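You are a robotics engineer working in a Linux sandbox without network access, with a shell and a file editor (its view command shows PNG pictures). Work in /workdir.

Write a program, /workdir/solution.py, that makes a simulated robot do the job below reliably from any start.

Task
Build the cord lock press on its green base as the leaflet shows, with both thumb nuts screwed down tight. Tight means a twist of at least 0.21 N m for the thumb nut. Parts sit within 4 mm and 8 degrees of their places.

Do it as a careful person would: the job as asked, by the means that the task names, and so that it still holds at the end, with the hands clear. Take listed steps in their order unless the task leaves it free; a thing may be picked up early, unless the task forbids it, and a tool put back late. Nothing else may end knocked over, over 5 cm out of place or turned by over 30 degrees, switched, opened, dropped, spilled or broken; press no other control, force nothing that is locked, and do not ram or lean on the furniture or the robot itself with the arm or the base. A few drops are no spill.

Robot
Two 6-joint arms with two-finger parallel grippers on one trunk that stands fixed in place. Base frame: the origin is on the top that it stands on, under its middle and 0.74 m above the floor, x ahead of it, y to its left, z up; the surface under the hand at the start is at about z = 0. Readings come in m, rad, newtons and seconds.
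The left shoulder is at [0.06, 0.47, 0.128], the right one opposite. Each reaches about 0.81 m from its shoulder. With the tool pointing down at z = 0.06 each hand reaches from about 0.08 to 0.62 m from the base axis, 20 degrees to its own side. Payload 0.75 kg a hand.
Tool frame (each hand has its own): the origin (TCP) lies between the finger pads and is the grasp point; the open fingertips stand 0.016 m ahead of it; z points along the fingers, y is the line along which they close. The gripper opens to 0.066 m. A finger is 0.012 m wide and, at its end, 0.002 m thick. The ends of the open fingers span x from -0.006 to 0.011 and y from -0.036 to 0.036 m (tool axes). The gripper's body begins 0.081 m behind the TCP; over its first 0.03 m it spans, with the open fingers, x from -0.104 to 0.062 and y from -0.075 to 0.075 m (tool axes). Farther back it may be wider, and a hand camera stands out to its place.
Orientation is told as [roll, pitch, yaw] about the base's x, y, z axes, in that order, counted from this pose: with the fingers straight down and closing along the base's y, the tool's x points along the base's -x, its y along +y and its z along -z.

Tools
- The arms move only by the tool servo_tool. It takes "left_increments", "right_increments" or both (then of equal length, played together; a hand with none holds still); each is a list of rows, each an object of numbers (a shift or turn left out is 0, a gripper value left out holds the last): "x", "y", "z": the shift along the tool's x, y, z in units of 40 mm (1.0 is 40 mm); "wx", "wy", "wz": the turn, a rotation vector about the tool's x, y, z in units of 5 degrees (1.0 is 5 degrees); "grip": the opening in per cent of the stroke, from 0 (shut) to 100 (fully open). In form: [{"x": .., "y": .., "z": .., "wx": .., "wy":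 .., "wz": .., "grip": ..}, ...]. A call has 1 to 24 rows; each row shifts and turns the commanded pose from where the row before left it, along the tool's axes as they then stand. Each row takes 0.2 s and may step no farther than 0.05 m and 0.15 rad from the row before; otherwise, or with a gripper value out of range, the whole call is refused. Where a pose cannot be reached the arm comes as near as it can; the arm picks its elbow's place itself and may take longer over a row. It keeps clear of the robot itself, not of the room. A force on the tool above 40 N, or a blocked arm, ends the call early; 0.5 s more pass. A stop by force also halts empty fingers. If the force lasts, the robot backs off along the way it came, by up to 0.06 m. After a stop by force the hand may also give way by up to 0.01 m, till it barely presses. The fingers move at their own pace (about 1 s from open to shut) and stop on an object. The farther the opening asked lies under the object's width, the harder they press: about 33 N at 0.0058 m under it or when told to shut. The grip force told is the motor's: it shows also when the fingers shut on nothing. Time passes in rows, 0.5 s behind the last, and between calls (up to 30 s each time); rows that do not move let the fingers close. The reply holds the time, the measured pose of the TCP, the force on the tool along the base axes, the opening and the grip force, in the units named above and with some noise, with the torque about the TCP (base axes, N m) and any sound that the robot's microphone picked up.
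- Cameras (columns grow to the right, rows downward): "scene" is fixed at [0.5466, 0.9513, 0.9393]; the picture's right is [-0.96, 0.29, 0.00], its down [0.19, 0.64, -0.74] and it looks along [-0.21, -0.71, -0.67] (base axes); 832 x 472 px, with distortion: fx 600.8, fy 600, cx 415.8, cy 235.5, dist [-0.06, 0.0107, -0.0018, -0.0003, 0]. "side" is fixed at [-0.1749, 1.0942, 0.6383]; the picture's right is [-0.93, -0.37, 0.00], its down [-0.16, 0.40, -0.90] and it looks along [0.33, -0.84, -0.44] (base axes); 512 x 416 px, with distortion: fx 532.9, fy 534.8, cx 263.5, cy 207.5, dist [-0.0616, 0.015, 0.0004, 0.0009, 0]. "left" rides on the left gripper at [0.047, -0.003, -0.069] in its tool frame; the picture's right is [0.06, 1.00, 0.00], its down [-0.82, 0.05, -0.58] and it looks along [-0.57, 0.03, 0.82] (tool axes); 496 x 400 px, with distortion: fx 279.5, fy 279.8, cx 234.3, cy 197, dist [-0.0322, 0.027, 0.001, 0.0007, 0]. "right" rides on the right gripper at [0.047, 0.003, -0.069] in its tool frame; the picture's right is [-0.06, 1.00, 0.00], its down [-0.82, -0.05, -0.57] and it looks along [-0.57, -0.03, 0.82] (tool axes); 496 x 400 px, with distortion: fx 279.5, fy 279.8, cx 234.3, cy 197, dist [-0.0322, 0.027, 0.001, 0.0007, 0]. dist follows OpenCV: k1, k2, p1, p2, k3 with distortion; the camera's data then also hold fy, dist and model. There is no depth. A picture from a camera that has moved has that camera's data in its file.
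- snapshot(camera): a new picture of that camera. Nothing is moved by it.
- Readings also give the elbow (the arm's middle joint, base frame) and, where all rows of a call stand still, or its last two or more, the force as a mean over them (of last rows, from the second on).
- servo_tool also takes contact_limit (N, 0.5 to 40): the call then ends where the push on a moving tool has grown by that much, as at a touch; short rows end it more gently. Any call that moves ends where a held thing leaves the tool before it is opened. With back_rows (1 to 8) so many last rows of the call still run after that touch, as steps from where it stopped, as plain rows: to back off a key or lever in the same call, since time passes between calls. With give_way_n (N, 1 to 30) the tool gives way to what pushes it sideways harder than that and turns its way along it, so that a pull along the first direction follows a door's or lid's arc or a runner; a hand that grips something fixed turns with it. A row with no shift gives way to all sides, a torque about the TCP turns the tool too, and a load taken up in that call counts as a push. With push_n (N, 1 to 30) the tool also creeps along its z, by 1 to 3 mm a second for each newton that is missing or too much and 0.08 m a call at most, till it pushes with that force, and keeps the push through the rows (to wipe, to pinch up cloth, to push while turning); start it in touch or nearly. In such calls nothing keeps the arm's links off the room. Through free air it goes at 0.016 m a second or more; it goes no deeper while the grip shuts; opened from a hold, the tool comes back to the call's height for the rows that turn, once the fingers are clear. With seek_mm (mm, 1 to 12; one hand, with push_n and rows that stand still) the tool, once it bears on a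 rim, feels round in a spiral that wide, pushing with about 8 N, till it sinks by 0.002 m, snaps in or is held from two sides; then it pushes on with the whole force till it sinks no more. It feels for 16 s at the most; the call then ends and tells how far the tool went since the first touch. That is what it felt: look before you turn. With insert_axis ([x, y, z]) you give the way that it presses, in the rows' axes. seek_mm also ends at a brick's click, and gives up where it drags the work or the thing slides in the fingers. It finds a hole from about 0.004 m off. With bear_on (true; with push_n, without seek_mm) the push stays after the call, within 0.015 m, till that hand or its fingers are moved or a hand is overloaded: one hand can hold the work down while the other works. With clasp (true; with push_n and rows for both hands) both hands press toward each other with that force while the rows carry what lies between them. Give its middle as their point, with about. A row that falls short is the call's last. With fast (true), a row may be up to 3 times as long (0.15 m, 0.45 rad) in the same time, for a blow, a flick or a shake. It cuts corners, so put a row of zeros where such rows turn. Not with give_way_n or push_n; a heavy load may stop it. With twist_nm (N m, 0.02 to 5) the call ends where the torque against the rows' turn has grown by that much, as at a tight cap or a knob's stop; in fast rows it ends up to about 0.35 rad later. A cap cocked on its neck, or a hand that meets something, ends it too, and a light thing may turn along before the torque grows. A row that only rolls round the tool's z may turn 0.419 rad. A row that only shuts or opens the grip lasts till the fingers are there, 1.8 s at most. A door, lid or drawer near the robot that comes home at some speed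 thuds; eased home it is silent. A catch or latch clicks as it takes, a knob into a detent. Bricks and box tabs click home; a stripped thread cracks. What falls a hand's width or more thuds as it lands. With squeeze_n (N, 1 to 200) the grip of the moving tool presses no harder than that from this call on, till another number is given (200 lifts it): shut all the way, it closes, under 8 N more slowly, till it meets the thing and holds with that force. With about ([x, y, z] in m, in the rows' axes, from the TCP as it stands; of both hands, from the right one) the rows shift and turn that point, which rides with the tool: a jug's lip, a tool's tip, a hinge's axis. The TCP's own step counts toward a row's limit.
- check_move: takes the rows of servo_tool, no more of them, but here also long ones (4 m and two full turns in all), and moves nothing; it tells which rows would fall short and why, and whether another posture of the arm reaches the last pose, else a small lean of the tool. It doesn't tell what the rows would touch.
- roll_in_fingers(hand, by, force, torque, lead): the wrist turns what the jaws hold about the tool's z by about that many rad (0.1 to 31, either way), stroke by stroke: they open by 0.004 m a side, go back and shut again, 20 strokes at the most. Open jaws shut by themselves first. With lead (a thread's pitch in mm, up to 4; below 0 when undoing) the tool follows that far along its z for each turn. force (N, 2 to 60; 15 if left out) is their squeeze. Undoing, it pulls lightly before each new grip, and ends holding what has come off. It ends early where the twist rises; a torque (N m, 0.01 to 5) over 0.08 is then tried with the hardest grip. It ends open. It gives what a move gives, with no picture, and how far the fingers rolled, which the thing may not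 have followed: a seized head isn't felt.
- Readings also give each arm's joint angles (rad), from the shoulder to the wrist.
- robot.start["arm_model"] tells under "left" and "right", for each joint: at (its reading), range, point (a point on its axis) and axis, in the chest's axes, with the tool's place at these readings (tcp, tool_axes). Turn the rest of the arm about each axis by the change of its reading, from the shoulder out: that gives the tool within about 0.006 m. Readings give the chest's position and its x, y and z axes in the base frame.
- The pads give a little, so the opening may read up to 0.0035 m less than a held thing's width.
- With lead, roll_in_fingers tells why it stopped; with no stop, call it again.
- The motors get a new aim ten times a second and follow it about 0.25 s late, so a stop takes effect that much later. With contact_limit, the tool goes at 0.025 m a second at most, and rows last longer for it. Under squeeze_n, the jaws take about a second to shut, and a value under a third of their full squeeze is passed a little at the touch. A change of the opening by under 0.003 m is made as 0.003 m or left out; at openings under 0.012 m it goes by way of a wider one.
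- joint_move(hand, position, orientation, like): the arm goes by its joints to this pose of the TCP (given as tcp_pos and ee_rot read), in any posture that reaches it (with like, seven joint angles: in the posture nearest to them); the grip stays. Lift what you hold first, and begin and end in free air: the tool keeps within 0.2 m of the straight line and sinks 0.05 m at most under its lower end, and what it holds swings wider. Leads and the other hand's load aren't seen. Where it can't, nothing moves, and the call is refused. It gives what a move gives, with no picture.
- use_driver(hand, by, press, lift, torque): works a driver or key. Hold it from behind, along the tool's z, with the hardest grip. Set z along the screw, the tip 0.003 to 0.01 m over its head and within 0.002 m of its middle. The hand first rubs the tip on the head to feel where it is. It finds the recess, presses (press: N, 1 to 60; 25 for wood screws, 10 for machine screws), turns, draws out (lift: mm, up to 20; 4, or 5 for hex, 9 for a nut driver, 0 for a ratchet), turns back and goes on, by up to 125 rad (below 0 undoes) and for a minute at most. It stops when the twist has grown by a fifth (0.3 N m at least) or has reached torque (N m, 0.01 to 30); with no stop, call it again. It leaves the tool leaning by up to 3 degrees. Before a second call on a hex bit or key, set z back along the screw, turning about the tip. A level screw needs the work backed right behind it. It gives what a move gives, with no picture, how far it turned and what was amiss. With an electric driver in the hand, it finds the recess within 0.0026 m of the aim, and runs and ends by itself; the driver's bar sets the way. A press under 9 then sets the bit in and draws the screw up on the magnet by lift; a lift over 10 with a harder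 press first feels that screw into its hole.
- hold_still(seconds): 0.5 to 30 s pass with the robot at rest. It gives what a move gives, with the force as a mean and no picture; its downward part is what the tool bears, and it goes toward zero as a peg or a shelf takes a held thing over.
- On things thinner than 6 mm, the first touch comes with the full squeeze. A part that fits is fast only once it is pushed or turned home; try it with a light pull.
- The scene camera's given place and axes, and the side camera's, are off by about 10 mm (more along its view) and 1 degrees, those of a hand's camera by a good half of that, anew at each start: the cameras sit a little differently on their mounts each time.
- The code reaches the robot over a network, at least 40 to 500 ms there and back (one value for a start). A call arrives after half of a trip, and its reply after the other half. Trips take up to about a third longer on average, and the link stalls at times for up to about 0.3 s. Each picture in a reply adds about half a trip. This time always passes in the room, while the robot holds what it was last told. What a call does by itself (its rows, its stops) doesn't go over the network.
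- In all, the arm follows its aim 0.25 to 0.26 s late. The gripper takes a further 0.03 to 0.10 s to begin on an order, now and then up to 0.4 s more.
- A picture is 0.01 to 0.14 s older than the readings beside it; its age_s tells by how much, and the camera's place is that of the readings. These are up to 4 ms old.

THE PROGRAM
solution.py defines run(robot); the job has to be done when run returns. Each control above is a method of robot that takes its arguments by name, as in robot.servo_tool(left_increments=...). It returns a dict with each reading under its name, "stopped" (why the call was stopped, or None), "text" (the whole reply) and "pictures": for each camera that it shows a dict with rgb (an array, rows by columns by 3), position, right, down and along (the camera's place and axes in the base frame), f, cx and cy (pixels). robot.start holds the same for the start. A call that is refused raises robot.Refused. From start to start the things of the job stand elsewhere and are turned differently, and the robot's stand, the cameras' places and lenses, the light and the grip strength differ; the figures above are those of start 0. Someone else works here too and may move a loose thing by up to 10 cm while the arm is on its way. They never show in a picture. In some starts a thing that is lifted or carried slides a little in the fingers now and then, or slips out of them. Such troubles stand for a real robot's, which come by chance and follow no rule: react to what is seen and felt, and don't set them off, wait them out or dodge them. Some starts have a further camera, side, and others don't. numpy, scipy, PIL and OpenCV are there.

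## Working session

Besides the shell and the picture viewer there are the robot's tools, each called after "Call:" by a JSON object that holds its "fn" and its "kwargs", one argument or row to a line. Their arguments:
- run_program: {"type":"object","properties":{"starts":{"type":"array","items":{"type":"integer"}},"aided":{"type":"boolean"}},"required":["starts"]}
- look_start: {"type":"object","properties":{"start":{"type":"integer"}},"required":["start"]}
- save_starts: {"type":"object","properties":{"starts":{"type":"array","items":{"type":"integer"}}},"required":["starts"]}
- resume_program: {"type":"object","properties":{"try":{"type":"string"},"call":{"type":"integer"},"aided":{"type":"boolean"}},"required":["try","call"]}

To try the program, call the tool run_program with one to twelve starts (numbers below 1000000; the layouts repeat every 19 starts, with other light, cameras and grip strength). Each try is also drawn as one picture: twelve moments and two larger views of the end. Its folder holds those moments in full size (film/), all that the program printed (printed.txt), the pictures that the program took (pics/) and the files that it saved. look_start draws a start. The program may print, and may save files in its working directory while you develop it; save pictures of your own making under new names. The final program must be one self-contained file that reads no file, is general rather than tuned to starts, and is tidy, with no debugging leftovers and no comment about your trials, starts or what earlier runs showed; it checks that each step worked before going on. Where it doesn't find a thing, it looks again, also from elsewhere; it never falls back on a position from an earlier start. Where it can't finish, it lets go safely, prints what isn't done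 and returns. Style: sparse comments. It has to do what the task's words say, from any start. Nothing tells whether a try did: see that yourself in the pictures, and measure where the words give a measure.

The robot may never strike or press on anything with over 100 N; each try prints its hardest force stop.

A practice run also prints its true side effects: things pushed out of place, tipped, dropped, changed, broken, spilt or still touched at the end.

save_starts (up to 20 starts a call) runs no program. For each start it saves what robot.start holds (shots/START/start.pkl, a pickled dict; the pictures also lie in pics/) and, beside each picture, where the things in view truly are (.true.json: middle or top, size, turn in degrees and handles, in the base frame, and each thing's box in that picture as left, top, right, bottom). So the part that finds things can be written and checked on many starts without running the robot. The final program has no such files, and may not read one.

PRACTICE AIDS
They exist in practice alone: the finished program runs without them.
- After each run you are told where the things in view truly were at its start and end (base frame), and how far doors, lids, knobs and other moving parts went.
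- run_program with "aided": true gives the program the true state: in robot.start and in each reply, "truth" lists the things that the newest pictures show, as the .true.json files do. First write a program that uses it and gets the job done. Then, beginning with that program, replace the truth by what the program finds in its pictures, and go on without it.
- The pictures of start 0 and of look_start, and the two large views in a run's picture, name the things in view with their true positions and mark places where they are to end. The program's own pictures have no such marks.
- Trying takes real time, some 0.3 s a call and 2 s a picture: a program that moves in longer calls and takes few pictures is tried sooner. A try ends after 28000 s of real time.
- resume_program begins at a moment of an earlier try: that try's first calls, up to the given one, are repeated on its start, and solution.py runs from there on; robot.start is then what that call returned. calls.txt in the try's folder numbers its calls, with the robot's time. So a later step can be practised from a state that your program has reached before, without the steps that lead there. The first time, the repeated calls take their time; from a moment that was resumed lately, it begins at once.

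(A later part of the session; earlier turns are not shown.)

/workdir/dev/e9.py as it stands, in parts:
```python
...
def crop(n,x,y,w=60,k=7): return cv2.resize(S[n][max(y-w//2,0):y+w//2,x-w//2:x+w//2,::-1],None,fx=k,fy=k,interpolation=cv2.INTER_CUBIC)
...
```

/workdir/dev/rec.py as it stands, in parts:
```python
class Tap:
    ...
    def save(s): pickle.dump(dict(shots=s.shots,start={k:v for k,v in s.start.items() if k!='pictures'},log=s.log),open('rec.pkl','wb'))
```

View /tmp/m1.png

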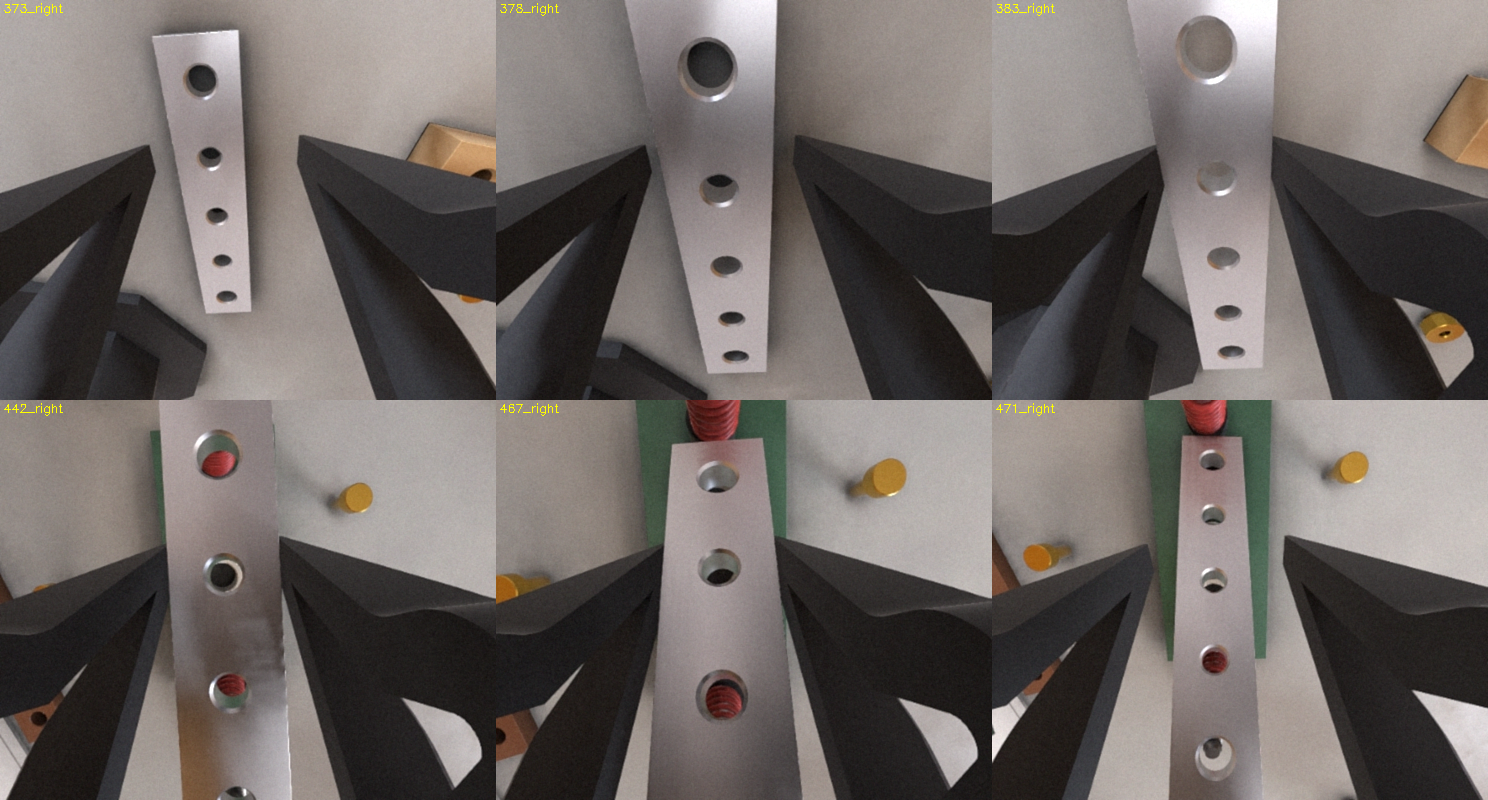

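```bash
cd /workdir && cat src/c_map.py
```

```text
# ---------------------------------------------------------------- what is known of the room

def spread(*sigmas):
    return np.diag(np.square(sigmas))


def level_cov(kind, T, shift, rise=0.15 * MM):
    """Doubt about a thing that can only slide and turn on what it rests on, in its own frame."""
    turn = 0 if kind.round and rest_of(T) != LYING else shift / kind.size
    A = adjoint(inv(T) @ pose(middle_of(kind, T)))
    return A @ spread(shift, shift, rise, 1e-5, 1e-5, turn + 1e-5) @ A.T


@dataclass(eq=False)
class Thing:
    """local is the pose on the parent: the table (None), another thing or a hand's camera."""
    kind: Kind
    local: np.ndarray
    parent: object = None


class Map:
    """A Kalman filter over the arms' errors and the poses of the things."""
    SLACK = spread(*np.repeat([0.6 * MM, 0.0017], 3))

    def __init__(self, mounts):
        self.cov = np.zeros((0, 0))
        self.things = []
        self.offsets = {side: np.zeros(6) for side in SIDES}
        self.mount = dict(mounts)
        self.slack = {side: np.zeros(6) for side in SIDES}
        self.last_joints = {side: np.zeros(6) for side in SIDES}
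        self.offset_slot = {side: self.grow(self.offset_cov(side)) for side in SIDES}
        at_tips = adjoint(inv(self.mount['left']) @ up(10 * MM))
        mount_cov = at_tips @ spread(0.3 * MM, 0.3 * MM, 0.6 * MM, .01, .005, .004) @ at_tips.T
        self.mount_slot = {side: self.grow(mount_cov) for side in SIDES}
        self.slack_slot = {side: self.grow(self.SLACK) for side in SIDES}
        self.first_cov = self.cov.copy()

    @staticmethod
    def offset_cov(side):
        """Joint readings may be degrees off, yet leave the fingertips within millimetres."""
        J = jacobian(side, inverse(side, tool_pose((0.3, -0.15 * SIDES[side], 0.2), 0)))[:3]
        return np.linalg.inv(np.linalg.inv(spread(.03, .02, .02, .07, .03, .05)) + J.T @ J / 0.008 ** 2)

    def grow(self, cov):
        n = len(self.cov)
        self.cov = np.pad(self.cov, (0, 6))
        self.cov[n:, n:] = cov
        return slice(n, n + 6)

    def slot(self, thing):
        start = len(self.cov) - 6 * (len(self.things) - self.things.index(thing))
        return slice(start, start + 6)

    def add(self, kind, T, cov):
        self.grow(cov)
        self.things.append(Thing(kind, T))
        return self.things[-1]

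    def forget(self, thing):
        slot = self.slot(thing)
        self.cov = np.delete(np.delete(self.cov, slot, 0), slot, 1)
        self.things.remove(thing)

    def attach(self, thing, parent, local, cov):
        thing.parent, thing.local, slot = parent, local, self.slot(thing)
        self.cov[slot] = self.cov[:, slot] = 0
        self.cov[slot, slot] = cov

    def loosen(self, thing, cov):
        self.cov[self.slot(thing), self.slot(thing)] += cov

    def unsettle(self):
        """Gives up the filter's certainty, so that a wrong fit can be undone."""
        blocks = [self.cov[self.slot(thing), self.slot(thing)]
                  + (thing.parent is None) * level_cov(thing.kind, thing.local, 5 * MM) for thing in self.things]
        self.cov = block_diag(self.first_cov / 4, *blocks)

    def tool(self, side, joints):
        """The true tool pose at these joint readings."""
        return forward(side, joints + self.offsets[side]) @ step(self.slack[side])

    def joints(self, side, T):
        """The joint readings at which the tool is truly at T."""
        return inverse(side, T @ inv(step(self.slack[side]))) - self.offsets[side]

    def where(self, thing):
        if isinstance(thing.parent, Thing):
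            return self.where(thing.parent) @ thing.local
        return thing.local

    def in_view(self, thing, view):
        return thing.local if thing.parent == view.side else inv(view.camera) @ self.where(thing)

    def aim(self, view):
        view.camera = self.tool(view.side, view.joints) @ self.mount[view.side]

    def fade(self, side, keep):
        slot = self.slack_slot[side]
        self.slack[side] = self.slack[side] * keep
        self.cov[slot] *= keep
        self.cov[:, slot] *= keep
        self.cov[slot, slot] += (1 - keep ** 2) * self.SLACK

    def enter(self, view):
        """Begins work on a picture: the arm's small unmodelled error fades as its posture changes."""
        self.fade(view.side, 0.85 * np.exp(-norm(view.joints - self.last_joints[view.side]) / 0.6))
        self.last_joints[view.side] = view.joints
        view.block_fingers(self.mount[view.side])
        self.aim(view)

    def ready(self, views):
        """Sets up pictures from many postures for use side by side."""
        for side in SIDES:
            self.fade(side, 0.0)
        for view in views:
            view.block_fingers(self.mount[view.side])
            self.aim(view)

    def refine(self, views):
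        """Measures all things in all views, the most telling first."""
        def merit(view):
            matches = [self.match(thing, view) for thing in self.things if not thing.kind.round]
            return sum(m.length * m.edge_score ** 2 * max(m.colour_score, 0) for m in matches if m)

        for view in sorted(views, key=merit, reverse=True):
            self.enter(view)
            for thing in sorted(self.things, key=lambda thing: -thing.kind.size):
                self.measure(thing, view)
        self.ready(views)

    def sensitivity(self, thing, view):
        """How the errors of the filter's state move a thing in a view."""
        side = view.side
        H = np.zeros((6, len(self.cov)))
        H[:, self.slot(thing)] = np.eye(6)
        if thing.parent == side:
            return H
        if thing.parent is not None:
            H[:, self.slot(thing.parent)] = adjoint(inv(thing.local))
        by_camera = -adjoint(inv(self.in_view(thing, view)))
        by_tool = by_camera @ adjoint(inv(self.mount[side]))
        H[:, self.mount_slot[side]] = by_camera
        H[:, self.slack_slot[side]] = by_tool
        H[:, self.offset_slot[side]] = by_tool @ jacobian(side, view.joints + self.offsets[side])
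        return H

    def blockers(self, thing, view):
        """The other things near the line of sight, with their poses in the view."""
        sight = unit(self.in_view(thing, view)[:3, 3])
        others = [(other.kind, self.in_view(other, view)) for other in self.things
                  if other is not thing and (other.parent not in SIDES or other.parent == view.side)]
        return [(kind, T) for kind, T in others
                if norm(np.cross(T[:3, 3], sight)) < kind.size + thing.kind.size]

    def match(self, thing, view):
        H, T = self.sensitivity(thing, view), self.in_view(thing, view)
        return Fit(view, thing.kind, T, H @ self.cov @ H.T, self.blockers(thing, view)).run()

    def measure(self, thing, view, alone=False):
        """Refines the map, or the thing alone; True if it is seen, False if missing, None if hidden."""
        match = self.match(thing, view)
        if match is None:
            return None
        if match.edge_score < 0.45 or (match.colour_score < 0.3 and thing.parent not in SIDES):
            return False
        frozen = np.full(len(self.cov), float(alone))
        frozen[self.slot(thing)] = 0
        self.update(self.sensitivity(thing, view), match.change, match.information, frozen)
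        if not alone:
            self.aim(view)
        return True

    def align(self, thing, views):
        """Searches widely for one arm's errors and a thing's pose, by all of that arm's views at once."""
        chosen = np.eye(len(self.cov))[np.r_[self.offset_slot[views[0].side], self.slot(thing)]]
        for trust in (0.0, 0.02, 1.0):
            self.ready(views)
            fits = [(Fit(view, thing.kind, self.in_view(thing, view), None), self.sensitivity(thing, view) @ chosen.T)
                    for view in views]
            terms = [(fit.scorer(), H, share) for fit, H in fits
                     if (share := min(fit.contour(fit.T)[2].sum() / 700, 1)) > 0.2]
            if not terms:
                return
            change = narrow(chosen @ self.cov @ chosen.T,
                            lambda changes: sum(share * score(changes @ H.T) for score, H, share in terms), 6)
            sureness = np.linalg.inv(spread(*np.repeat([6 * MM, 0.04], 3)))
            self.update(chosen, change, trust * sum(share * H.T @ sureness @ H for _, H, share in terms))

    def update(self, H, change, information, frozen=np.zeros(1)):
        """Takes in a change of what H picks out of the state, and the information behind it."""
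        PH, one = self.cov @ H.T, np.eye(len(H))
        prior = H @ PH
        change = (1 - frozen) * (PH @ np.linalg.solve(prior + 1e-14 * one, change))
        gain = PH @ np.linalg.solve(one + information @ prior, information) @ PH.T
        self.cov -= (1 - np.outer(frozen, frozen)) * (gain + gain.T) / 2
        for side in SIDES:
            self.offsets[side] = self.offsets[side] + change[self.offset_slot[side]]
            self.mount[side] = self.mount[side] @ step(change[self.mount_slot[side]])
            self.slack[side] = self.slack[side] + change[self.slack_slot[side]]
        for thing in self.things:
            thing.local = thing.local @ step(change[self.slot(thing)])
```

```bash
cd /workdir && cat src/b_vision.py
```

```text
# ---------------------------------------------------------------- the things

@dataclass(frozen=True)
class Solid:
    form: str
    x: float
    rx: float
    ry: float
    low: float
    high: float


def box(length, width, low, high):
    return Solid('box', 0.0, length * MM / 2, width * MM / 2, low * MM, high * MM)


def rods(places, radius, low, high, form='rod'):
    return [Solid(form, x * MM, radius * MM, radius * MM, low * MM, high * MM) for x in places]


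def holes(places, radius, low, high):
    return rods(places, radius, low, high, 'hole')


@dataclass(frozen=True, eq=False)
class Kind:
    """The first solid of a shape is the body that has the colour and is gripped."""
    name: str
    colour: str
    count: int
    shape: list

    @property
    def body(self):
        return self.shape[0]

    @property
    def round(self):
        return self.body.form == 'rod'

    @property
    def solids(self):
        return [s for s in self.shape if s.form != 'hole']

    @property
    def height(self):
        return max(s.high for s in self.shape)

    @property
    def size(self):
        return np.hypot(self.body.rx, self.height)


POSTS, POCKETS = (-72, 72), (-36, 0, 36)
BASE = Kind('base', 'green', 1, [box(190, 80, 0, 22), *rods(POSTS, 6, 22, 120.5),
                                 *rods(POSTS, 4, 120.5, 133.5), *holes(POCKETS, 14.25, 14, 22)])
NEST = Kind('nest', '', 3, [*rods([0], 12.9, 0, 26), *holes([0], 9.6, 3, 26)])
COLLAR = Kind('collar', 'black', 2, [*rods([0], 12, 0, 20), *holes([0], 6.8, 0, 20)])
SPRING = Kind('spring', 'red', 2, rods([0], 10.8, 0, 44))
PLATE = Kind('plate', '', 1, [box(180, 34, 1, 10.8), *holes(POSTS, 7.25, 1, 10.8),
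                              *holes(POCKETS, 6.1, 1, 10.8)])
PUNCH = Kind('punch', 'brass', 3, [*rods([0], 8.9, 28, 38), *rods([0], 4.45, 0, 28)])
BAR = Kind('bar', 'brown', 1, [box(180, 34, 0, 14), *holes(POSTS, 6.65, 0, 14)])
NUT = Kind('nut', 'brass', 2, [*rods([0], 13.6, 3.8, 14), *rods([0], 7.9, 0, 3.8), *holes([0], 4.4, 0, 14)])
HOLDER = Kind('holder', 'tan', 1, [box(140, 32, 0, 24)])
DRAWING = Kind('drawing on the leaflet', 'green', 1, [box(157, 66, -0.1, 0)])
DRAWING_POSE = pose((0, 0, 54 * MM), rot(61 * DEG, 0, 0))
PARTS = (BAR, PLATE, SPRING, NEST, COLLAR, PUNCH, NUT)
REVERSIBLE = (COLLAR, SPRING)
UPRIGHT, LYING, INVERTED = range(3)


def resting(kind, rest):
    """The pose of a part that rests on the table in one of the three ways."""
    if rest == UPRIGHT:
        return np.eye(4)
    lean = np.pi if rest == INVERTED else (81 if kind is PUNCH else 90) * DEG
    lowest = min(z * np.cos(lean) - s.rx * np.sin(lean) for s in kind.solids for z in (s.low, s.high))
    return pose((-kind.height / 2 * np.sin(lean), 0, -lowest), rot(0, lean, 0))


def rest_of(T):
    return int(T[2, 2] < 0.7) + int(T[2, 2] < -0.7)


def middle_of(kind, T):
    return apply(T, (0, 0, kind.height / 2))


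def outline(shape, eye):
    """Points along the edges of a shape, with the piece of edge that each stands for."""
    points, pieces = [], []

    def line(a, b, n):
        a, b = np.array(a), np.array(b)
        points.append(a + (b - a) * (np.arange(n)[:, None] + 0.5) / n)
        pieces.append(np.tile((b - a) / n, (n, 1)))

    for s in shape:
        if s.form == 'box':
            corners = [(s.rx, s.ry), (-s.rx, s.ry), (-s.rx, -s.ry), (s.rx, -s.ry)]
            for i, (a, b) in enumerate(zip(corners, corners[1:] + corners[:1])):
                line((*a, s.low), (*a, s.high), 3)
                for z in (s.low, s.high):
                    line((*a, z), (*b, z), 12 if i % 2 else 36)
            continue
        n = 32 if s.rx > 8 * MM else 20
        angle = (np.arange(n) + 0.5) * 2 * np.pi / n
        cos, sin = s.rx * np.cos(angle), s.rx * np.sin(angle)
        for z in (s.low, s.high):
            points.append(np.c_[s.x + cos, sin, np.full(n, z)])
            pieces.append(np.c_[-sin, cos, np.zeros(n)] * 2 * np.pi / n)
        if s.form == 'rod':
            dx, dy = eye[0] - s.x, eye[1]
            half = np.arccos(s.rx / max(np.hypot(dx, dy), 1.01 * s.rx))
            for a in np.arctan2(dy, dx) + np.array([-half, half]):
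                rim = (s.x + s.rx * np.cos(a), s.rx * np.sin(a))
                line((*rim, s.low), (*rim, s.high), int(4 + (s.high - s.low) / (5 * MM)))
    return np.vstack(points), np.vstack(pieces)


def hidden(shape, eye, points, skin=0.2 * MM):
    """Which points the shape, thinner by skin, hides from the eye."""
    ray = eye - points
    ray = np.where(np.abs(ray) < 1e-9, 1e-9, ray)

    def slab(axis, low, high):
        a, b = (low - points[:, axis]) / ray[:, axis], (high - points[:, axis]) / ray[:, axis]
        return np.minimum(a, b), np.maximum(a, b)

    def tube(x, radius):
        o, d = points[:, :2] - (x, 0), ray[:, :2]
        a, b = (d * d).sum(1), (o * d).sum(1)
        square = b * b - a * ((o * o).sum(1) - radius ** 2)
        root = np.sqrt(np.maximum(square, 0))
        return np.where(square > 0, (-b - root) / a, 9), np.where(square > 0, (root - b) / a, -9)

    def span(s, by):
        if s.form == 'box':
            parts = [slab(0, by - s.rx, s.rx - by), slab(1, by - s.ry, s.ry - by)]
        else:
            parts = [tube(s.x, s.rx - by)]
        enter, leave = zip(*parts, slab(2, s.low + by, s.high - by))
        return np.maximum(np.max(enter, 0), 0), np.minimum(np.min(leave, 0), 1)

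    bores = [span(s, -abs(skin)) for s in shape if s.form == 'hole']
    result = np.zeros(len(points), bool)
    for s in shape:
        if s.form != 'hole':
            enter, leave = span(s, skin)
            hit = leave > enter
            for a, b in bores:
                hit &= (a > enter) | (b < leave)
            result |= hit
    return result


# ---------------------------------------------------------------- pictures

FINGER_HULLS = MM * np.array([
    [(-6, 0, 17), (6, 0, 17), (6, 3, 17), (26, 0, -47), (24, 22, -45), (-12, 0, -30),
     (-12, 20, -50), (20, 0, -60)],
    [(x, y, z) for x, z in ((24, -45), (31, -54), (20, -62), (-5, -55)) for y in (0, 45)]])


def nominal_mount(side):
    s = SIDES[side]
    return pose((0.047, 0.0028 * s, -0.0688), square_up(
        [(-0.06 * s, 0.9982, 0), (-0.8168, -0.049 * s, -0.5748), (-0.5738, -0.0344 * s, 0.8183)]))


def sample(image, uv):
    grid = uv.astype(np.float32).reshape(len(uv), -1, 2)
    values = cv2.remap(image, grid[..., 0], grid[..., 1], cv2.INTER_LINEAR,
                       borderMode=cv2.BORDER_REPLICATE)
    return values.reshape(uv.shape[:-1] + image.shape[2:])


def blur(image, sigma):
    return cv2.GaussianBlur(image.astype(np.float32), (0, 0), sigma)


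def disc(diameter):
    return cv2.getStructuringElement(cv2.MORPH_ELLIPSE, (int(diameter) | 1,) * 2)


class View:
    """A hand camera's picture and what can be read from it."""

    def __init__(self, side, picture, joints, opening):
        self.side, self.joints, self.opening, self.rgb = side, joints, opening, picture['rgb']
        self.size = np.array(self.rgb.shape[1::-1])
        self.focal = np.array([picture['f'], picture.get('fy', picture['f'])])
        self.centre = np.array([picture['cx'], picture['cy']])
        self.dist = picture.get('dist', np.zeros(5))
        self.camera = forward(side, joints) @ nominal_mount(side)
        self.free = np.ones(self.rgb.shape[:2], np.float32)

    def pixels(self, points):
        xy = np.clip(points[..., :2] / np.maximum(points[..., 2:], 1e-4), -1.6, 1.6)
        x, y, r = xy[..., 0], xy[..., 1], (xy ** 2).sum(-1)
        k1, k2, p1, p2, k3 = self.dist
        g = 1 + r * (k1 + r * (k2 + r * k3))
        bent = np.stack([x * g + 2 * p1 * x * y + p2 * (r + 2 * x * x),
                         y * g + 2 * p2 * x * y + p1 * (r + 2 * y * y)], -1)
        return bent * self.focal + self.centre

    def motion(self, T, points):
        """Pixels of points that ride on pose T, and how a small change of T moves them."""
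        seen = apply(T, points)
        uv = self.pixels(seen)
        shift = np.stack([self.pixels(seen + 1e-5 * axis) - uv for axis in T[:3, :3].T], -1) / 1e-5
        return uv, np.concatenate([shift, np.cross(points[:, None], shift)], -1)

    def block_fingers(self, mount):
        self.free[:] = 1
        for sign in (-1, 1):
            for hull in FINGER_HULLS:
                p = apply(inv(mount), (hull + (0, self.opening / 2, 0)) * (1, sign, 1))
                uv = p[:, :2] / np.maximum(p[:, 2:], 3 * MM) * self.focal + self.centre
                cv2.fillConvexPoly(self.free, cv2.convexHull(uv.astype(np.int32)), 0)
        self.free[[0, -1]] = self.free[:, [0, -1]] = 0
        self.free = cv2.erode(self.free, np.ones((5, 5), np.uint8))

    @cached_property
    def layers(self):
        """Lightness and colour masks, from log ratios to the table's grey."""
        log = np.log(blur(self.rgb, 0.8) + 4)
        tones = np.stack([log[..., 0] - log[..., 1], log[..., 1] - log[..., 2], log.mean(2)])
        grey = (np.abs(tones[0] - 0.05) < 0.2) & (np.abs(tones[1] - 0.03) < 0.2) & (tones[2] > 4.1)
        red, yellow, light = tones - np.median(tones[:, grey] if grey.any() else tones[:, 0], 1)[:, None, None]
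        masks = {
            'green': (red < -0.15) & (yellow > 0.05),
            'red': (red > 0.5) & (yellow < 0.25),
            'brass': (yellow > 0.42 - 0.5 * np.clip(light, 0, 0.4)) & (red > -0.12) & (red < 0.35 + 0.35 * yellow),
            'brown': (red > 0.25) & (red < 0.7) & (yellow > 0.1) & (yellow < 0.5),
            'tan': (red > 0.1) & (red < 0.4) & (yellow > 0.2) & (yellow < 0.6),
            'black': (light < -0.8) & (np.abs(red) < 0.3) & (np.abs(yellow) < 0.3),
            'not table': (light < -0.7) | (np.abs(red) > 0.2) | (np.abs(yellow) > 0.2)}
        return light.astype(np.float16), {name: np.packbits(mask) for name, mask in masks.items()}

    @property
    def light(self):
        return self.layers[0].astype(np.float32)

    @lru_cache(12)
    def mask(self, colour):
        return blur(np.unpackbits(self.layers[1][colour], count=self.free.size).reshape(self.free.shape), 0.8)

    @lru_cache(7)
    def linear(self):
        return cv2.LUT(self.rgb, np.linspace(0, 1, 256, dtype=np.float32) ** 2.2)

    @lru_cache(7)
    def edges(self):
        """The products of the picture's gradients: uu, uv and vv."""
        smooth = np.log(blur(self.rgb, 1.0) + 30)
        du, dv = (cv2.Sobel(smooth, cv2.CV_32F, *order, scale=1 / 8) for order in ((1, 0), (0, 1)))
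        tensor = blur(np.stack([(du * du).sum(2), (du * dv).sum(2), (dv * dv).sum(2)], -1), 0.7)
        return tensor / (tensor[..., :1] + tensor[..., 2:] + 0.035 ** 2)


def search(image, uv, normals, reach):
    """Offset along each normal to the likeliest edge, and its strength in grey levels."""
    along = np.arange(-reach - 1.5, reach + 1.6, 0.5)
    across = normals[:, None, ::-1] * (-1, 1) * np.array([-1.2, 0, 1.2])[:, None]
    profile = sample(image, uv[:, None, None] + along[:, None, None] * normals[:, None, None]
                     + across[:, None]).mean(2)
    slope = norm(profile[:, 3:-1] + profile[:, 4:] - profile[:, 1:-3] - profile[:, :-4])
    slope *= 39 / (profile.mean((1, 2))[:, None] + 1e-3) ** 0.55
    along, middle = along[3:-3], slope[:, 1:-1]
    peaks = (middle >= slope[:, :-2]) & (middle > slope[:, 2:])
    merit = peaks * np.sqrt(middle) * np.exp(-(along / reach) ** 2)
    rows, best = np.arange(len(uv)), merit.argmax(1)
    a, b, c = (slope[rows, best + i] for i in range(3))
    offset = along[best] + np.clip(0.25 * (a - c) / np.minimum(a - 2 * b + c, -1e-6), -0.5, 0.5)
    return offset, b * peaks.any(1)


def narrow(cov, score, rounds=4):
    """The change that scores best: draws from a prior, then again and again around the best draws."""
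    n = len(cov)
    root = np.linalg.cholesky(cov + 1e-12 * np.eye(n))
    mean, scatter = np.zeros(n), np.eye(n)
    noise = np.vstack([mean, np.random.default_rng(0).normal(size=(1500, n))])
    for _ in range(rounds):
        draws = mean + noise @ scatter.T
        top = draws[np.argsort(0.012 * (draws ** 2).sum(1) - score(draws @ root.T))[:5 * n]]
        mean, apart = top[:3].mean(0), top - top[0]
        scatter = np.linalg.cholesky(0.6 * apart.T @ apart / len(top) + 1e-4 * np.eye(n))
    return root @ top[0]


@dataclass
class Match:
    """A correction to a pose, what the picture tells about it, and how well things agree."""
    change: np.ndarray
    information: np.ndarray
    edge_score: float
    colour_score: float
    length: float

    @property
    def score(self):
        return self.edge_score * min(1, 0.5 + self.colour_score)

    @property
    def support(self):
        return self.length * (3 * self.edge_score - 2)


class Fit:
    """Fits a kind's model to one view, from pose T in the camera frame with covariance cov."""

    def __init__(self, view, kind, T, cov, blockers=()):
        self.view, self.kind, self.T, self.cov, self.blockers = view, kind, T, cov, blockers

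    def clear(self, T, points):
        seen = apply(T, points)
        ok = (seen[:, 2] > 0.02) & (sample(self.view.free, self.view.pixels(seen)) > 0.9)
        for kind, B in self.blockers:
            back = inv(B)
            ok &= ~hidden(kind.shape, back[:3, 3], apply(back, seen), -0.5 * MM)
        return ok

    def contour(self, T):
        """Visible edge points with their normals in the picture and the pixels they span."""
        eye = inv(T)[:3, 3]
        points, pieces = outline(self.kind.shape, eye)
        if self.kind is SPRING:
            side = unit(np.cross(pieces, points - eye)) * MM
            a, b = (hidden(self.kind.shape, eye, eye + 3 * (points + s - eye), 0) for s in (side, -side))
            ok = a != b
        else:
            ok = ~hidden(self.kind.shape, eye, points)
        ok &= self.clear(T, points)
        points, pieces = points[ok], pieces[ok]
        run = (self.view.pixels(apply(T, points + 0.01 * pieces)) - self.view.pixels(apply(T, points))) * 100
        return points, unit(run)[:, ::-1] * (-1, 1), norm(run)

    def halo(self, T):
        """Points within and around the body's silhouette, weighted to tell its colour from the rest."""
        body = self.kind.body
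        points = outline([body], inv(T)[:3, 3])[0]
        uv = self.view.pixels(apply(T, points)).astype(np.float32)
        loop = cv2.convexHull(uv, returnPoints=False)[:, 0]
        loop = np.r_[loop, loop[0]]
        way = np.r_[0, np.cumsum(norm(np.diff(uv[loop], axis=0)))]
        rim = np.stack([np.interp(np.linspace(0, way[-1], 32, endpoint=False), way, c)
                        for c in points[loop].T], 1)
        middle = np.array([0, 0, (body.low + body.high) / 2])
        scales = np.repeat([0.6, 0.87, 1.15, 1.45], len(rim))
        points = middle + scales[:, None] * (np.tile(rim, (4, 1)) - middle)
        ok = self.clear(T, points)
        inside, outside = ok & (scales < 1), ok & (scales > 1)
        weights = inside / max(inside.sum(), 8) - outside / max(outside.sum(), 8)
        return points[ok], weights[ok]

    def colours(self, T):
        """The colour's mask; for a spring, with the gaps between its coils filled."""
        mask = self.view.mask(self.kind.colour)
        if self.kind is not SPRING:
            return mask
        size = np.clip(9 * MM * self.view.focal[0] / max(T[2, 3], 0.05), 3, 31)
        return blur(cv2.morphologyEx((mask > 0.35).astype(np.uint8), cv2.MORPH_CLOSE, disc(size)), 1.0)

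    def scorer(self):
        """A function that rates many changes of the pose at once, by edges and colour."""
        view = self.view
        points, normals, spans = self.contour(self.T)
        thin = slice(None, None, len(points) // 90 + 1)
        nu, nv = normals[thin].T
        edge_weights = np.c_[nu * nu, 2 * nu * nv, nv * nv] * (spans[thin] / spans[thin].sum())[:, None]
        terms = [] if self.kind is SPRING else [(view.edges(), points[thin], edge_weights)]
        if self.kind.colour:
            halo, halo_weights = self.halo(self.T)
            terms.append((self.colours(self.T)[..., None] - 0.5, halo, halo_weights[:, None]))
        terms = [(image * view.free[..., None], *view.motion(self.T, points), weights)
                 for image, points, weights in terms if len(points)]

        def score(changes):
            return sum(np.tensordot(sample(image, uv + np.tensordot(changes, moves, (1, 2))), weights)
                       for image, uv, moves, weights in terms)

        return score

    def run(self):
        view, change = self.view, np.zeros(6)
        points, normals, spans = self.contour(self.T)
        if len(points) < 8 or spans.sum() < 20:
            return None
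        moves = view.motion(self.T, points)[1]
        if np.einsum('nij,jk,nik->n', moves, self.cov, moves).mean() > 1.3 ** 2:
            change = narrow(self.cov, self.scorer())
        mask = self.colours(self.T) if self.kind.colour else None
        image = mask[..., None] if self.kind is SPRING else view.linear()
        for reach in (3.5, 2.5, 2.0):
            T = self.T @ step(change)
            points, normals, spans = self.contour(T)
            if len(points) < 8:
                return None
            uv, moves = view.motion(T, points)
            offsets, strength = search(image, uv, normals, reach)
            slopes = np.einsum('ni,nij->nj', normals, moves)
            shares = np.minimum(spans / 5, 1)
            trust = shares * np.clip(strength / 8 - 0.25, 0, 1) * min(1, 50 / shares.sum())
            sigma = (0.3 if self.kind is not SPRING else 0.6) * reach
            wanted = offsets + slopes @ change
            for _ in range(3):
                misses = wanted - slopes @ change
                weighted = slopes.T * trust / (sigma ** 2 + misses ** 2)
                information = weighted @ slopes
                change = self.cov @ np.linalg.solve(np.eye(6) + information @ self.cov, weighted @ wanted)
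        agrees = (np.abs(wanted - slopes @ change) < 1.7 * sigma) & (strength > 3.5)
        colour_score = 1.0
        if self.kind.colour:
            halo, halo_weights = self.halo(T)
            colour_score -= halo_weights[halo_weights > 0].sum()
            if len(halo):
                colour_score += sample(mask, view.pixels(apply(T, halo))) @ halo_weights
        return Match(change, information, agrees @ spans / spans.sum(), colour_score, spans.sum())


def finger_lines(opening):
    """Points and directions along the fingers' edges, in the tool frame."""
    lines = MM * np.array([[(-3.2, 0, 14.5), (-10.6, 0, -29.5)], [(-1.8, 0, 16.5), (2.6, 0, 16.5)],
                           [(8.3, 1.4, 14.5), (17.4, 19.6, -29.5)]]) + (0, opening / 2 + 0.7 * MM, 0)
    points, runs = [], []
    for sign in (-1, 1):
        for (a, b), n in zip(lines * (1, sign, 1), (24, 6, 24)):
            points.append(a + (b - a) * np.linspace(0, 1, n)[:, None])
            runs.append(np.tile(unit(b - a), (n, 1)))
    return np.vstack(points), np.vstack(runs)


def finger_corners(views):
    """The fingers' foremost corners: what stays dark in most pictures taken wide open."""
    light = np.percentile([view.light for view in views], 65, axis=0)
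    dark = cv2.morphologyEx((light < -0.5).astype(np.uint8), cv2.MORPH_OPEN, np.ones((3, 3), np.uint8))
    _, labels, stats, _ = cv2.connectedComponentsWithStats(dark)
    uv = np.argwhere((dark > 0) & (stats[labels, cv2.CC_STAT_AREA] > 3000))[:, ::-1]
    halves = [uv[sign * (uv[:, 0] - views[0].centre[0]) > 0] for sign in (-1, 1)]
    return np.array([half[np.argmin(sign * half[:, 0] + 1.5 * half[:, 1])]
                     for sign, half in zip((-1, 1), halves)])


def fit_fingers(views, mount):
    """The camera's place on its hand, from where its pictures show the fingers."""
    prior = np.diag(np.array([4 * MM, 4 * MM, 8 * MM, 0.008, 0.008, 0.008]) ** -2.0)
    wide = [view for view in views if view.opening > 0.06]
    corners, change = finger_corners(wide), np.zeros(6)
    tips = np.array([(7 * MM, sign * (wide[0].opening / 2 + MM), 16.5 * MM) for sign in (-1, 1)])
    for _ in range(4):
        T = inv(mount @ step(change))
        uv, moves = wide[0].motion(T, tips)
        slopes = -moves.reshape(4, 6) @ adjoint(inv(T))
        change = np.linalg.solve(prior + slopes.T @ slopes, slopes.T @ ((corners - uv).ravel() + slopes @ change))
    for reach in (12, 8, 5, 3, 2, 2):
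        slopes, wanted = [], []
        T = inv(mount @ step(change))
        for view in views:
            points, runs = finger_lines(view.opening)
            uv, moves = view.motion(T, points)
            normals = unit(view.pixels(apply(T, points + runs * 1e-4)) - uv)[:, ::-1] * (-1, 1)
            offsets, strength = search(view.linear(), uv, normals, reach)
            ok = (strength > 12) & (uv > 5).all(1) & (uv < view.size - 5).all(1)
            slopes.append(-np.einsum('ni,nij->nj', normals, moves)[ok] @ adjoint(inv(T)))
            wanted.append(offsets[ok] + slopes[-1] @ change)
        slopes, wanted = np.vstack(slopes), np.concatenate(wanted)
        for _ in range(4):
            weighted = slopes.T * 0.1 / ((reach / 4) ** 2 + (wanted - slopes @ change) ** 2)
            change = np.linalg.solve(prior + weighted @ slopes, weighted @ wanted)
    debug('fingers', len(wanted), np.percentile(np.abs(wanted - slopes @ change), [50, 90]))
    return mount @ step(change)
```

```bash
cd /workdir && P=runs/031_start116/pics; python dev/mont.py /tmp/m1.png 3 1.0 $P/159_left.png $P/199_left.png $P/244_left.png $P/248_left.png $P/343_left.png $P/386_right.png; python - <<'E'
from PIL import Image
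ims=[Image.open(f'/workdir/runs/031_start116/film/{n}.png') for n in ('03_215s','04_334s','06_707s','11_2307s')]
print(ims[0].size)
W,H=ims[0].size
c=[im.crop((int(W*.33),int(H*.42),int(W*.55),int(H*.72))).resize((732,564),Image.LANCZOS) for im in ims]
o=Image.new('RGB',(1464,1128))
for i,x in enumerate(c): o.paste(x,(i%2*732,i//2*564))
o.save('/tmp/m2.png')
E
ls dev; cat src/d_find.py | sed -n 1,140p
```

```text
(640, 400)
__pycache__
_p.py
_r.py
all.py
ba0.py
build.sh
calls.py
ck.py
core0.py
dev.sh
drops.py
e1.py
e10.py
e11.py
e12.py
e13.py
e14.py
e15.py
e16.py
e17.py
e18.py
e19.py
e2.py
e20.py
e21.py
e22.py
e23.py
e24.py
e25.py
e26.py
e27.py
e28.py
e29.py
e3.py
e30.py
e31.py
e32.py
e33.py
e34.py
e35.py
e36.py
e37.py
e4.py
e5.py
e6.py
e7.py
e8.py
e9.py
ed.py
final.sh
final_v1.py
final_v2.py
final_v3.py
fing0.py
fing1.py
g0.png
g1.png
g2.png
hooks.py
lay.py
lay.txt
lib.py
lib0.py
mont.py
nuts.py
pl.py
poses.pkl
rec.py
res.sh
slip.py
src_v1
src_v2
src_v3
src_v4
src_v5
src_v6
src_v7
sum.sh
surveys.txt
t1.py
t2.py
t3.py
t4.py
t5.py
v.png
v0.png
v2.png
v5.png
x1.py
x10.py
x2.py
x3.py
x4.py
x5.py
x6.py
x7.py
x8.py
x9.py
# ---------------------------------------------------------------- finding things

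CELL = 1.5 * MM
GRID_ORIGIN, GRID_SHAPE = np.array([-0.03, -0.6]), (496, 768)


def from_above(view, image, level):
    """An image laid out on the plane z = level, and how well the view shows each cell."""
    cells = np.stack(np.mgrid[3.5:GRID_SHAPE[0]:8, 3.5:GRID_SHAPE[1]:8], -1)
    points = np.dstack([GRID_ORIGIN + cells * CELL, np.full(cells.shape[:2], level)])
    seen = apply(inv(view.camera), points)
    steep = np.clip((view.camera[2, 3] - level) / norm(seen) - 0.45, 0, 1)
    coarse = np.dstack([view.pixels(seen), steep / norm(seen) ** 2 * (seen[..., 2] > 0.05)])
    fine = cv2.resize(coarse.astype(np.float32), GRID_SHAPE[::-1])
    return sample(image, fine[..., :2]), sample(view.free, fine[..., :2]) * fine[..., 2]


def balanced(inside, outside):
    return (inside / inside.sum() - outside / outside.sum()).astype(np.float32)


def kernel_axes(reach, yaw=0.0):
    x, y = np.mgrid[-int(reach / CELL):int(reach / CELL) + 1, -int(reach / CELL):int(reach / CELL) + 1] * CELL
    return x * np.cos(yaw) + y * np.sin(yaw), y * np.cos(yaw) - x * np.sin(yaw)


def evidence(view, kind, fallen, floor=0.0):
    """How much each cell looks like a kind (of long kinds: like a piece of it) in one view."""
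    body, r = kind.body, np.hypot(*kernel_axes(0.03))
    if kind is DRAWING:
        return from_above(view, view.mask('green') + view.mask('brown'), DRAWING_POSE[2, 3])
    level = 14 * MM if fallen else 0.4 * body.low + 0.6 * body.high if kind.colour else body.high
    image, weight = from_above(view, view.mask(kind.colour) if kind.colour else view.light, floor + level)

    def contrast(inside, outside):
        return cv2.filter2D(image, -1, balanced(inside, outside))

    if kind.colour and not kind.round:
        return image, weight
    if kind.colour:
        response = contrast(r < 0.85 * body.rx, r > body.rx + 9 * MM)
    elif fallen:
        small, large = (cv2.morphologyEx(image, cv2.MORPH_OPEN, disc(d / CELL)) for d in (0.012, 0.042))
        response = np.clip((small - np.maximum(large, -0.05)) / 0.3, 0, 1)
    else:
        bore = kind.shape[-1].rx
        response = contrast((r > bore + MM / 2) & (r < bore + 3 * MM), (r > bore / 2) & (r < bore - MM / 2))
        if kind is NEST:
            wall = contrast((r > bore) & (r < body.rx), (r > body.rx + MM) & (r < body.rx + 5 * MM))
            response = np.minimum(response, 2 * wall)
        response = np.clip(response / 0.35, 0, 1)
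    return response, cv2.erode(weight, np.ones((13, 13), np.uint8))


def overview(layers):
    total, weights = 0.0, 0.5
    for image, weight in layers:
        total, weights = total + image * weight, weights + weight
    return total / weights


def cell_of(place):
    return tuple(((place - GRID_ORIGIN) / CELL).round().astype(int).tolist())


def uncovered(things, margin):
    """Which cells lie farther than a margin from the things on the table, and before the leaflet."""
    bare = np.ones(GRID_SHAPE, np.float32)
    for thing in things:
        if thing.kind is DRAWING:
            corners = apply(thing.local @ inv(DRAWING_POSE), [(-1, 0, 0), (0.1, 0, 0), (0.1, 1, 0), (-1, 1, 0)])
            cv2.fillConvexPoly(bare, np.array([cell_of(corner[:2])[::-1] for corner in corners]), 0)
        elif thing.parent is None:
            spine, radius = footprint(thing.kind, thing.local)
            for place in spine:
                cv2.circle(bare, cell_of(place)[::-1], int((radius + margin) / CELL), 0, -1)
    return bare


def lures(views, kind, parts):
    """Where something on the table looks like a kind, standing or fallen, but is none of the parts."""
    bare = uncovered(parts, 15 * MM)
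    scores = (overview(evidence(view, kind, fallen) for view in views) * bare for fallen in (False, True))
    return [cv2.dilate(np.maximum(score, 0), np.ones((7, 7), np.uint8)).astype(np.float16) for score in scores]


def hints(views, kind, most, area=1.0, fallen=False, lure=0.0, floor=0.0):
    """Poses within an area at which a kind may stand, the likeliest first."""
    score = overview(evidence(view, kind, fallen, floor) for view in views) - lure
    score = blur(score * area, 2.0 if fallen else 0.1)
    yaws, body = np.zeros(GRID_SHAPE), kind.body
    if not kind.round:
        layer, score = score, np.full(GRID_SHAPE, -1.0)
        for yaw in np.arange(-180, 0, 2 if kind is PLATE else 5) * DEG:
            x, y = np.abs(kernel_axes(body.rx + 0.02, yaw))
            if kind is PLATE:
                inside = np.any([np.hypot(x - s.x, y) < 2.5 * MM for s in kind.shape[1:]], 0)
            else:
                inside = (x < body.rx) & (y < body.ry)
            around = (x < body.rx + 0.015) & (y < body.ry + 0.015) & ~inside
            response = cv2.filter2D(layer, -1, balanced(inside, around))
            yaws[response > score] = yaw
            score = np.maximum(score, response)
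    found = []
    for _ in range(most):
        cell = np.unravel_index(score.argmax(), GRID_SHAPE)
        if score[cell] < 0.12:
            break
        T = up(floor) @ flat(*(GRID_ORIGIN + np.array(cell) * CELL), yaws[cell])
        found.append(T @ DRAWING_POSE if kind is DRAWING else T)
        cv2.circle(score, (int(cell[1]), int(cell[0])), int((body.ry + 0.01) / CELL), -1, -1)
    return found


def guess_cov(kind, T, shift):
    if kind is DRAWING:
        return level_cov(kind, T, 2 * shift, 2 * MM) + spread(0, 0, 0, 0.01, 0, 0)
    if not kind.round and T[2, 3] > 5 * MM:
        return level_cov(kind, T, shift, shift) + spread(0, 0, 0, 30 * shift, 10 * shift, 0)
    return level_cov(kind, T, shift)


def best_views(views, point, count):
    def shows(view):
        seen = apply(inv(view.camera), [point])
        return seen[0, 2] > 0.03 and sample(view.free, view.pixels(seen))[0] == 1

    return sorted(filter(shows, views), key=lambda v: norm(v.camera[:3, 3] - point - (0, 0, 0.1)))[:count]


def rate(world, views, thing):
    """How well the best placed views agree with the map on a thing, and how much edge that explains."""
    top = apply(world.where(thing), (0, 0, thing.kind.body.high))
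    matches = [m for m in (world.match(thing, view) for view in best_views(views, top, 6)) if m]
    scores = sorted(m.score for m in matches)
    if not scores:
        return 0.0, 0.0
    return np.mean(scores[len(scores) // 3:]), np.mean([m.support for m in matches])
```

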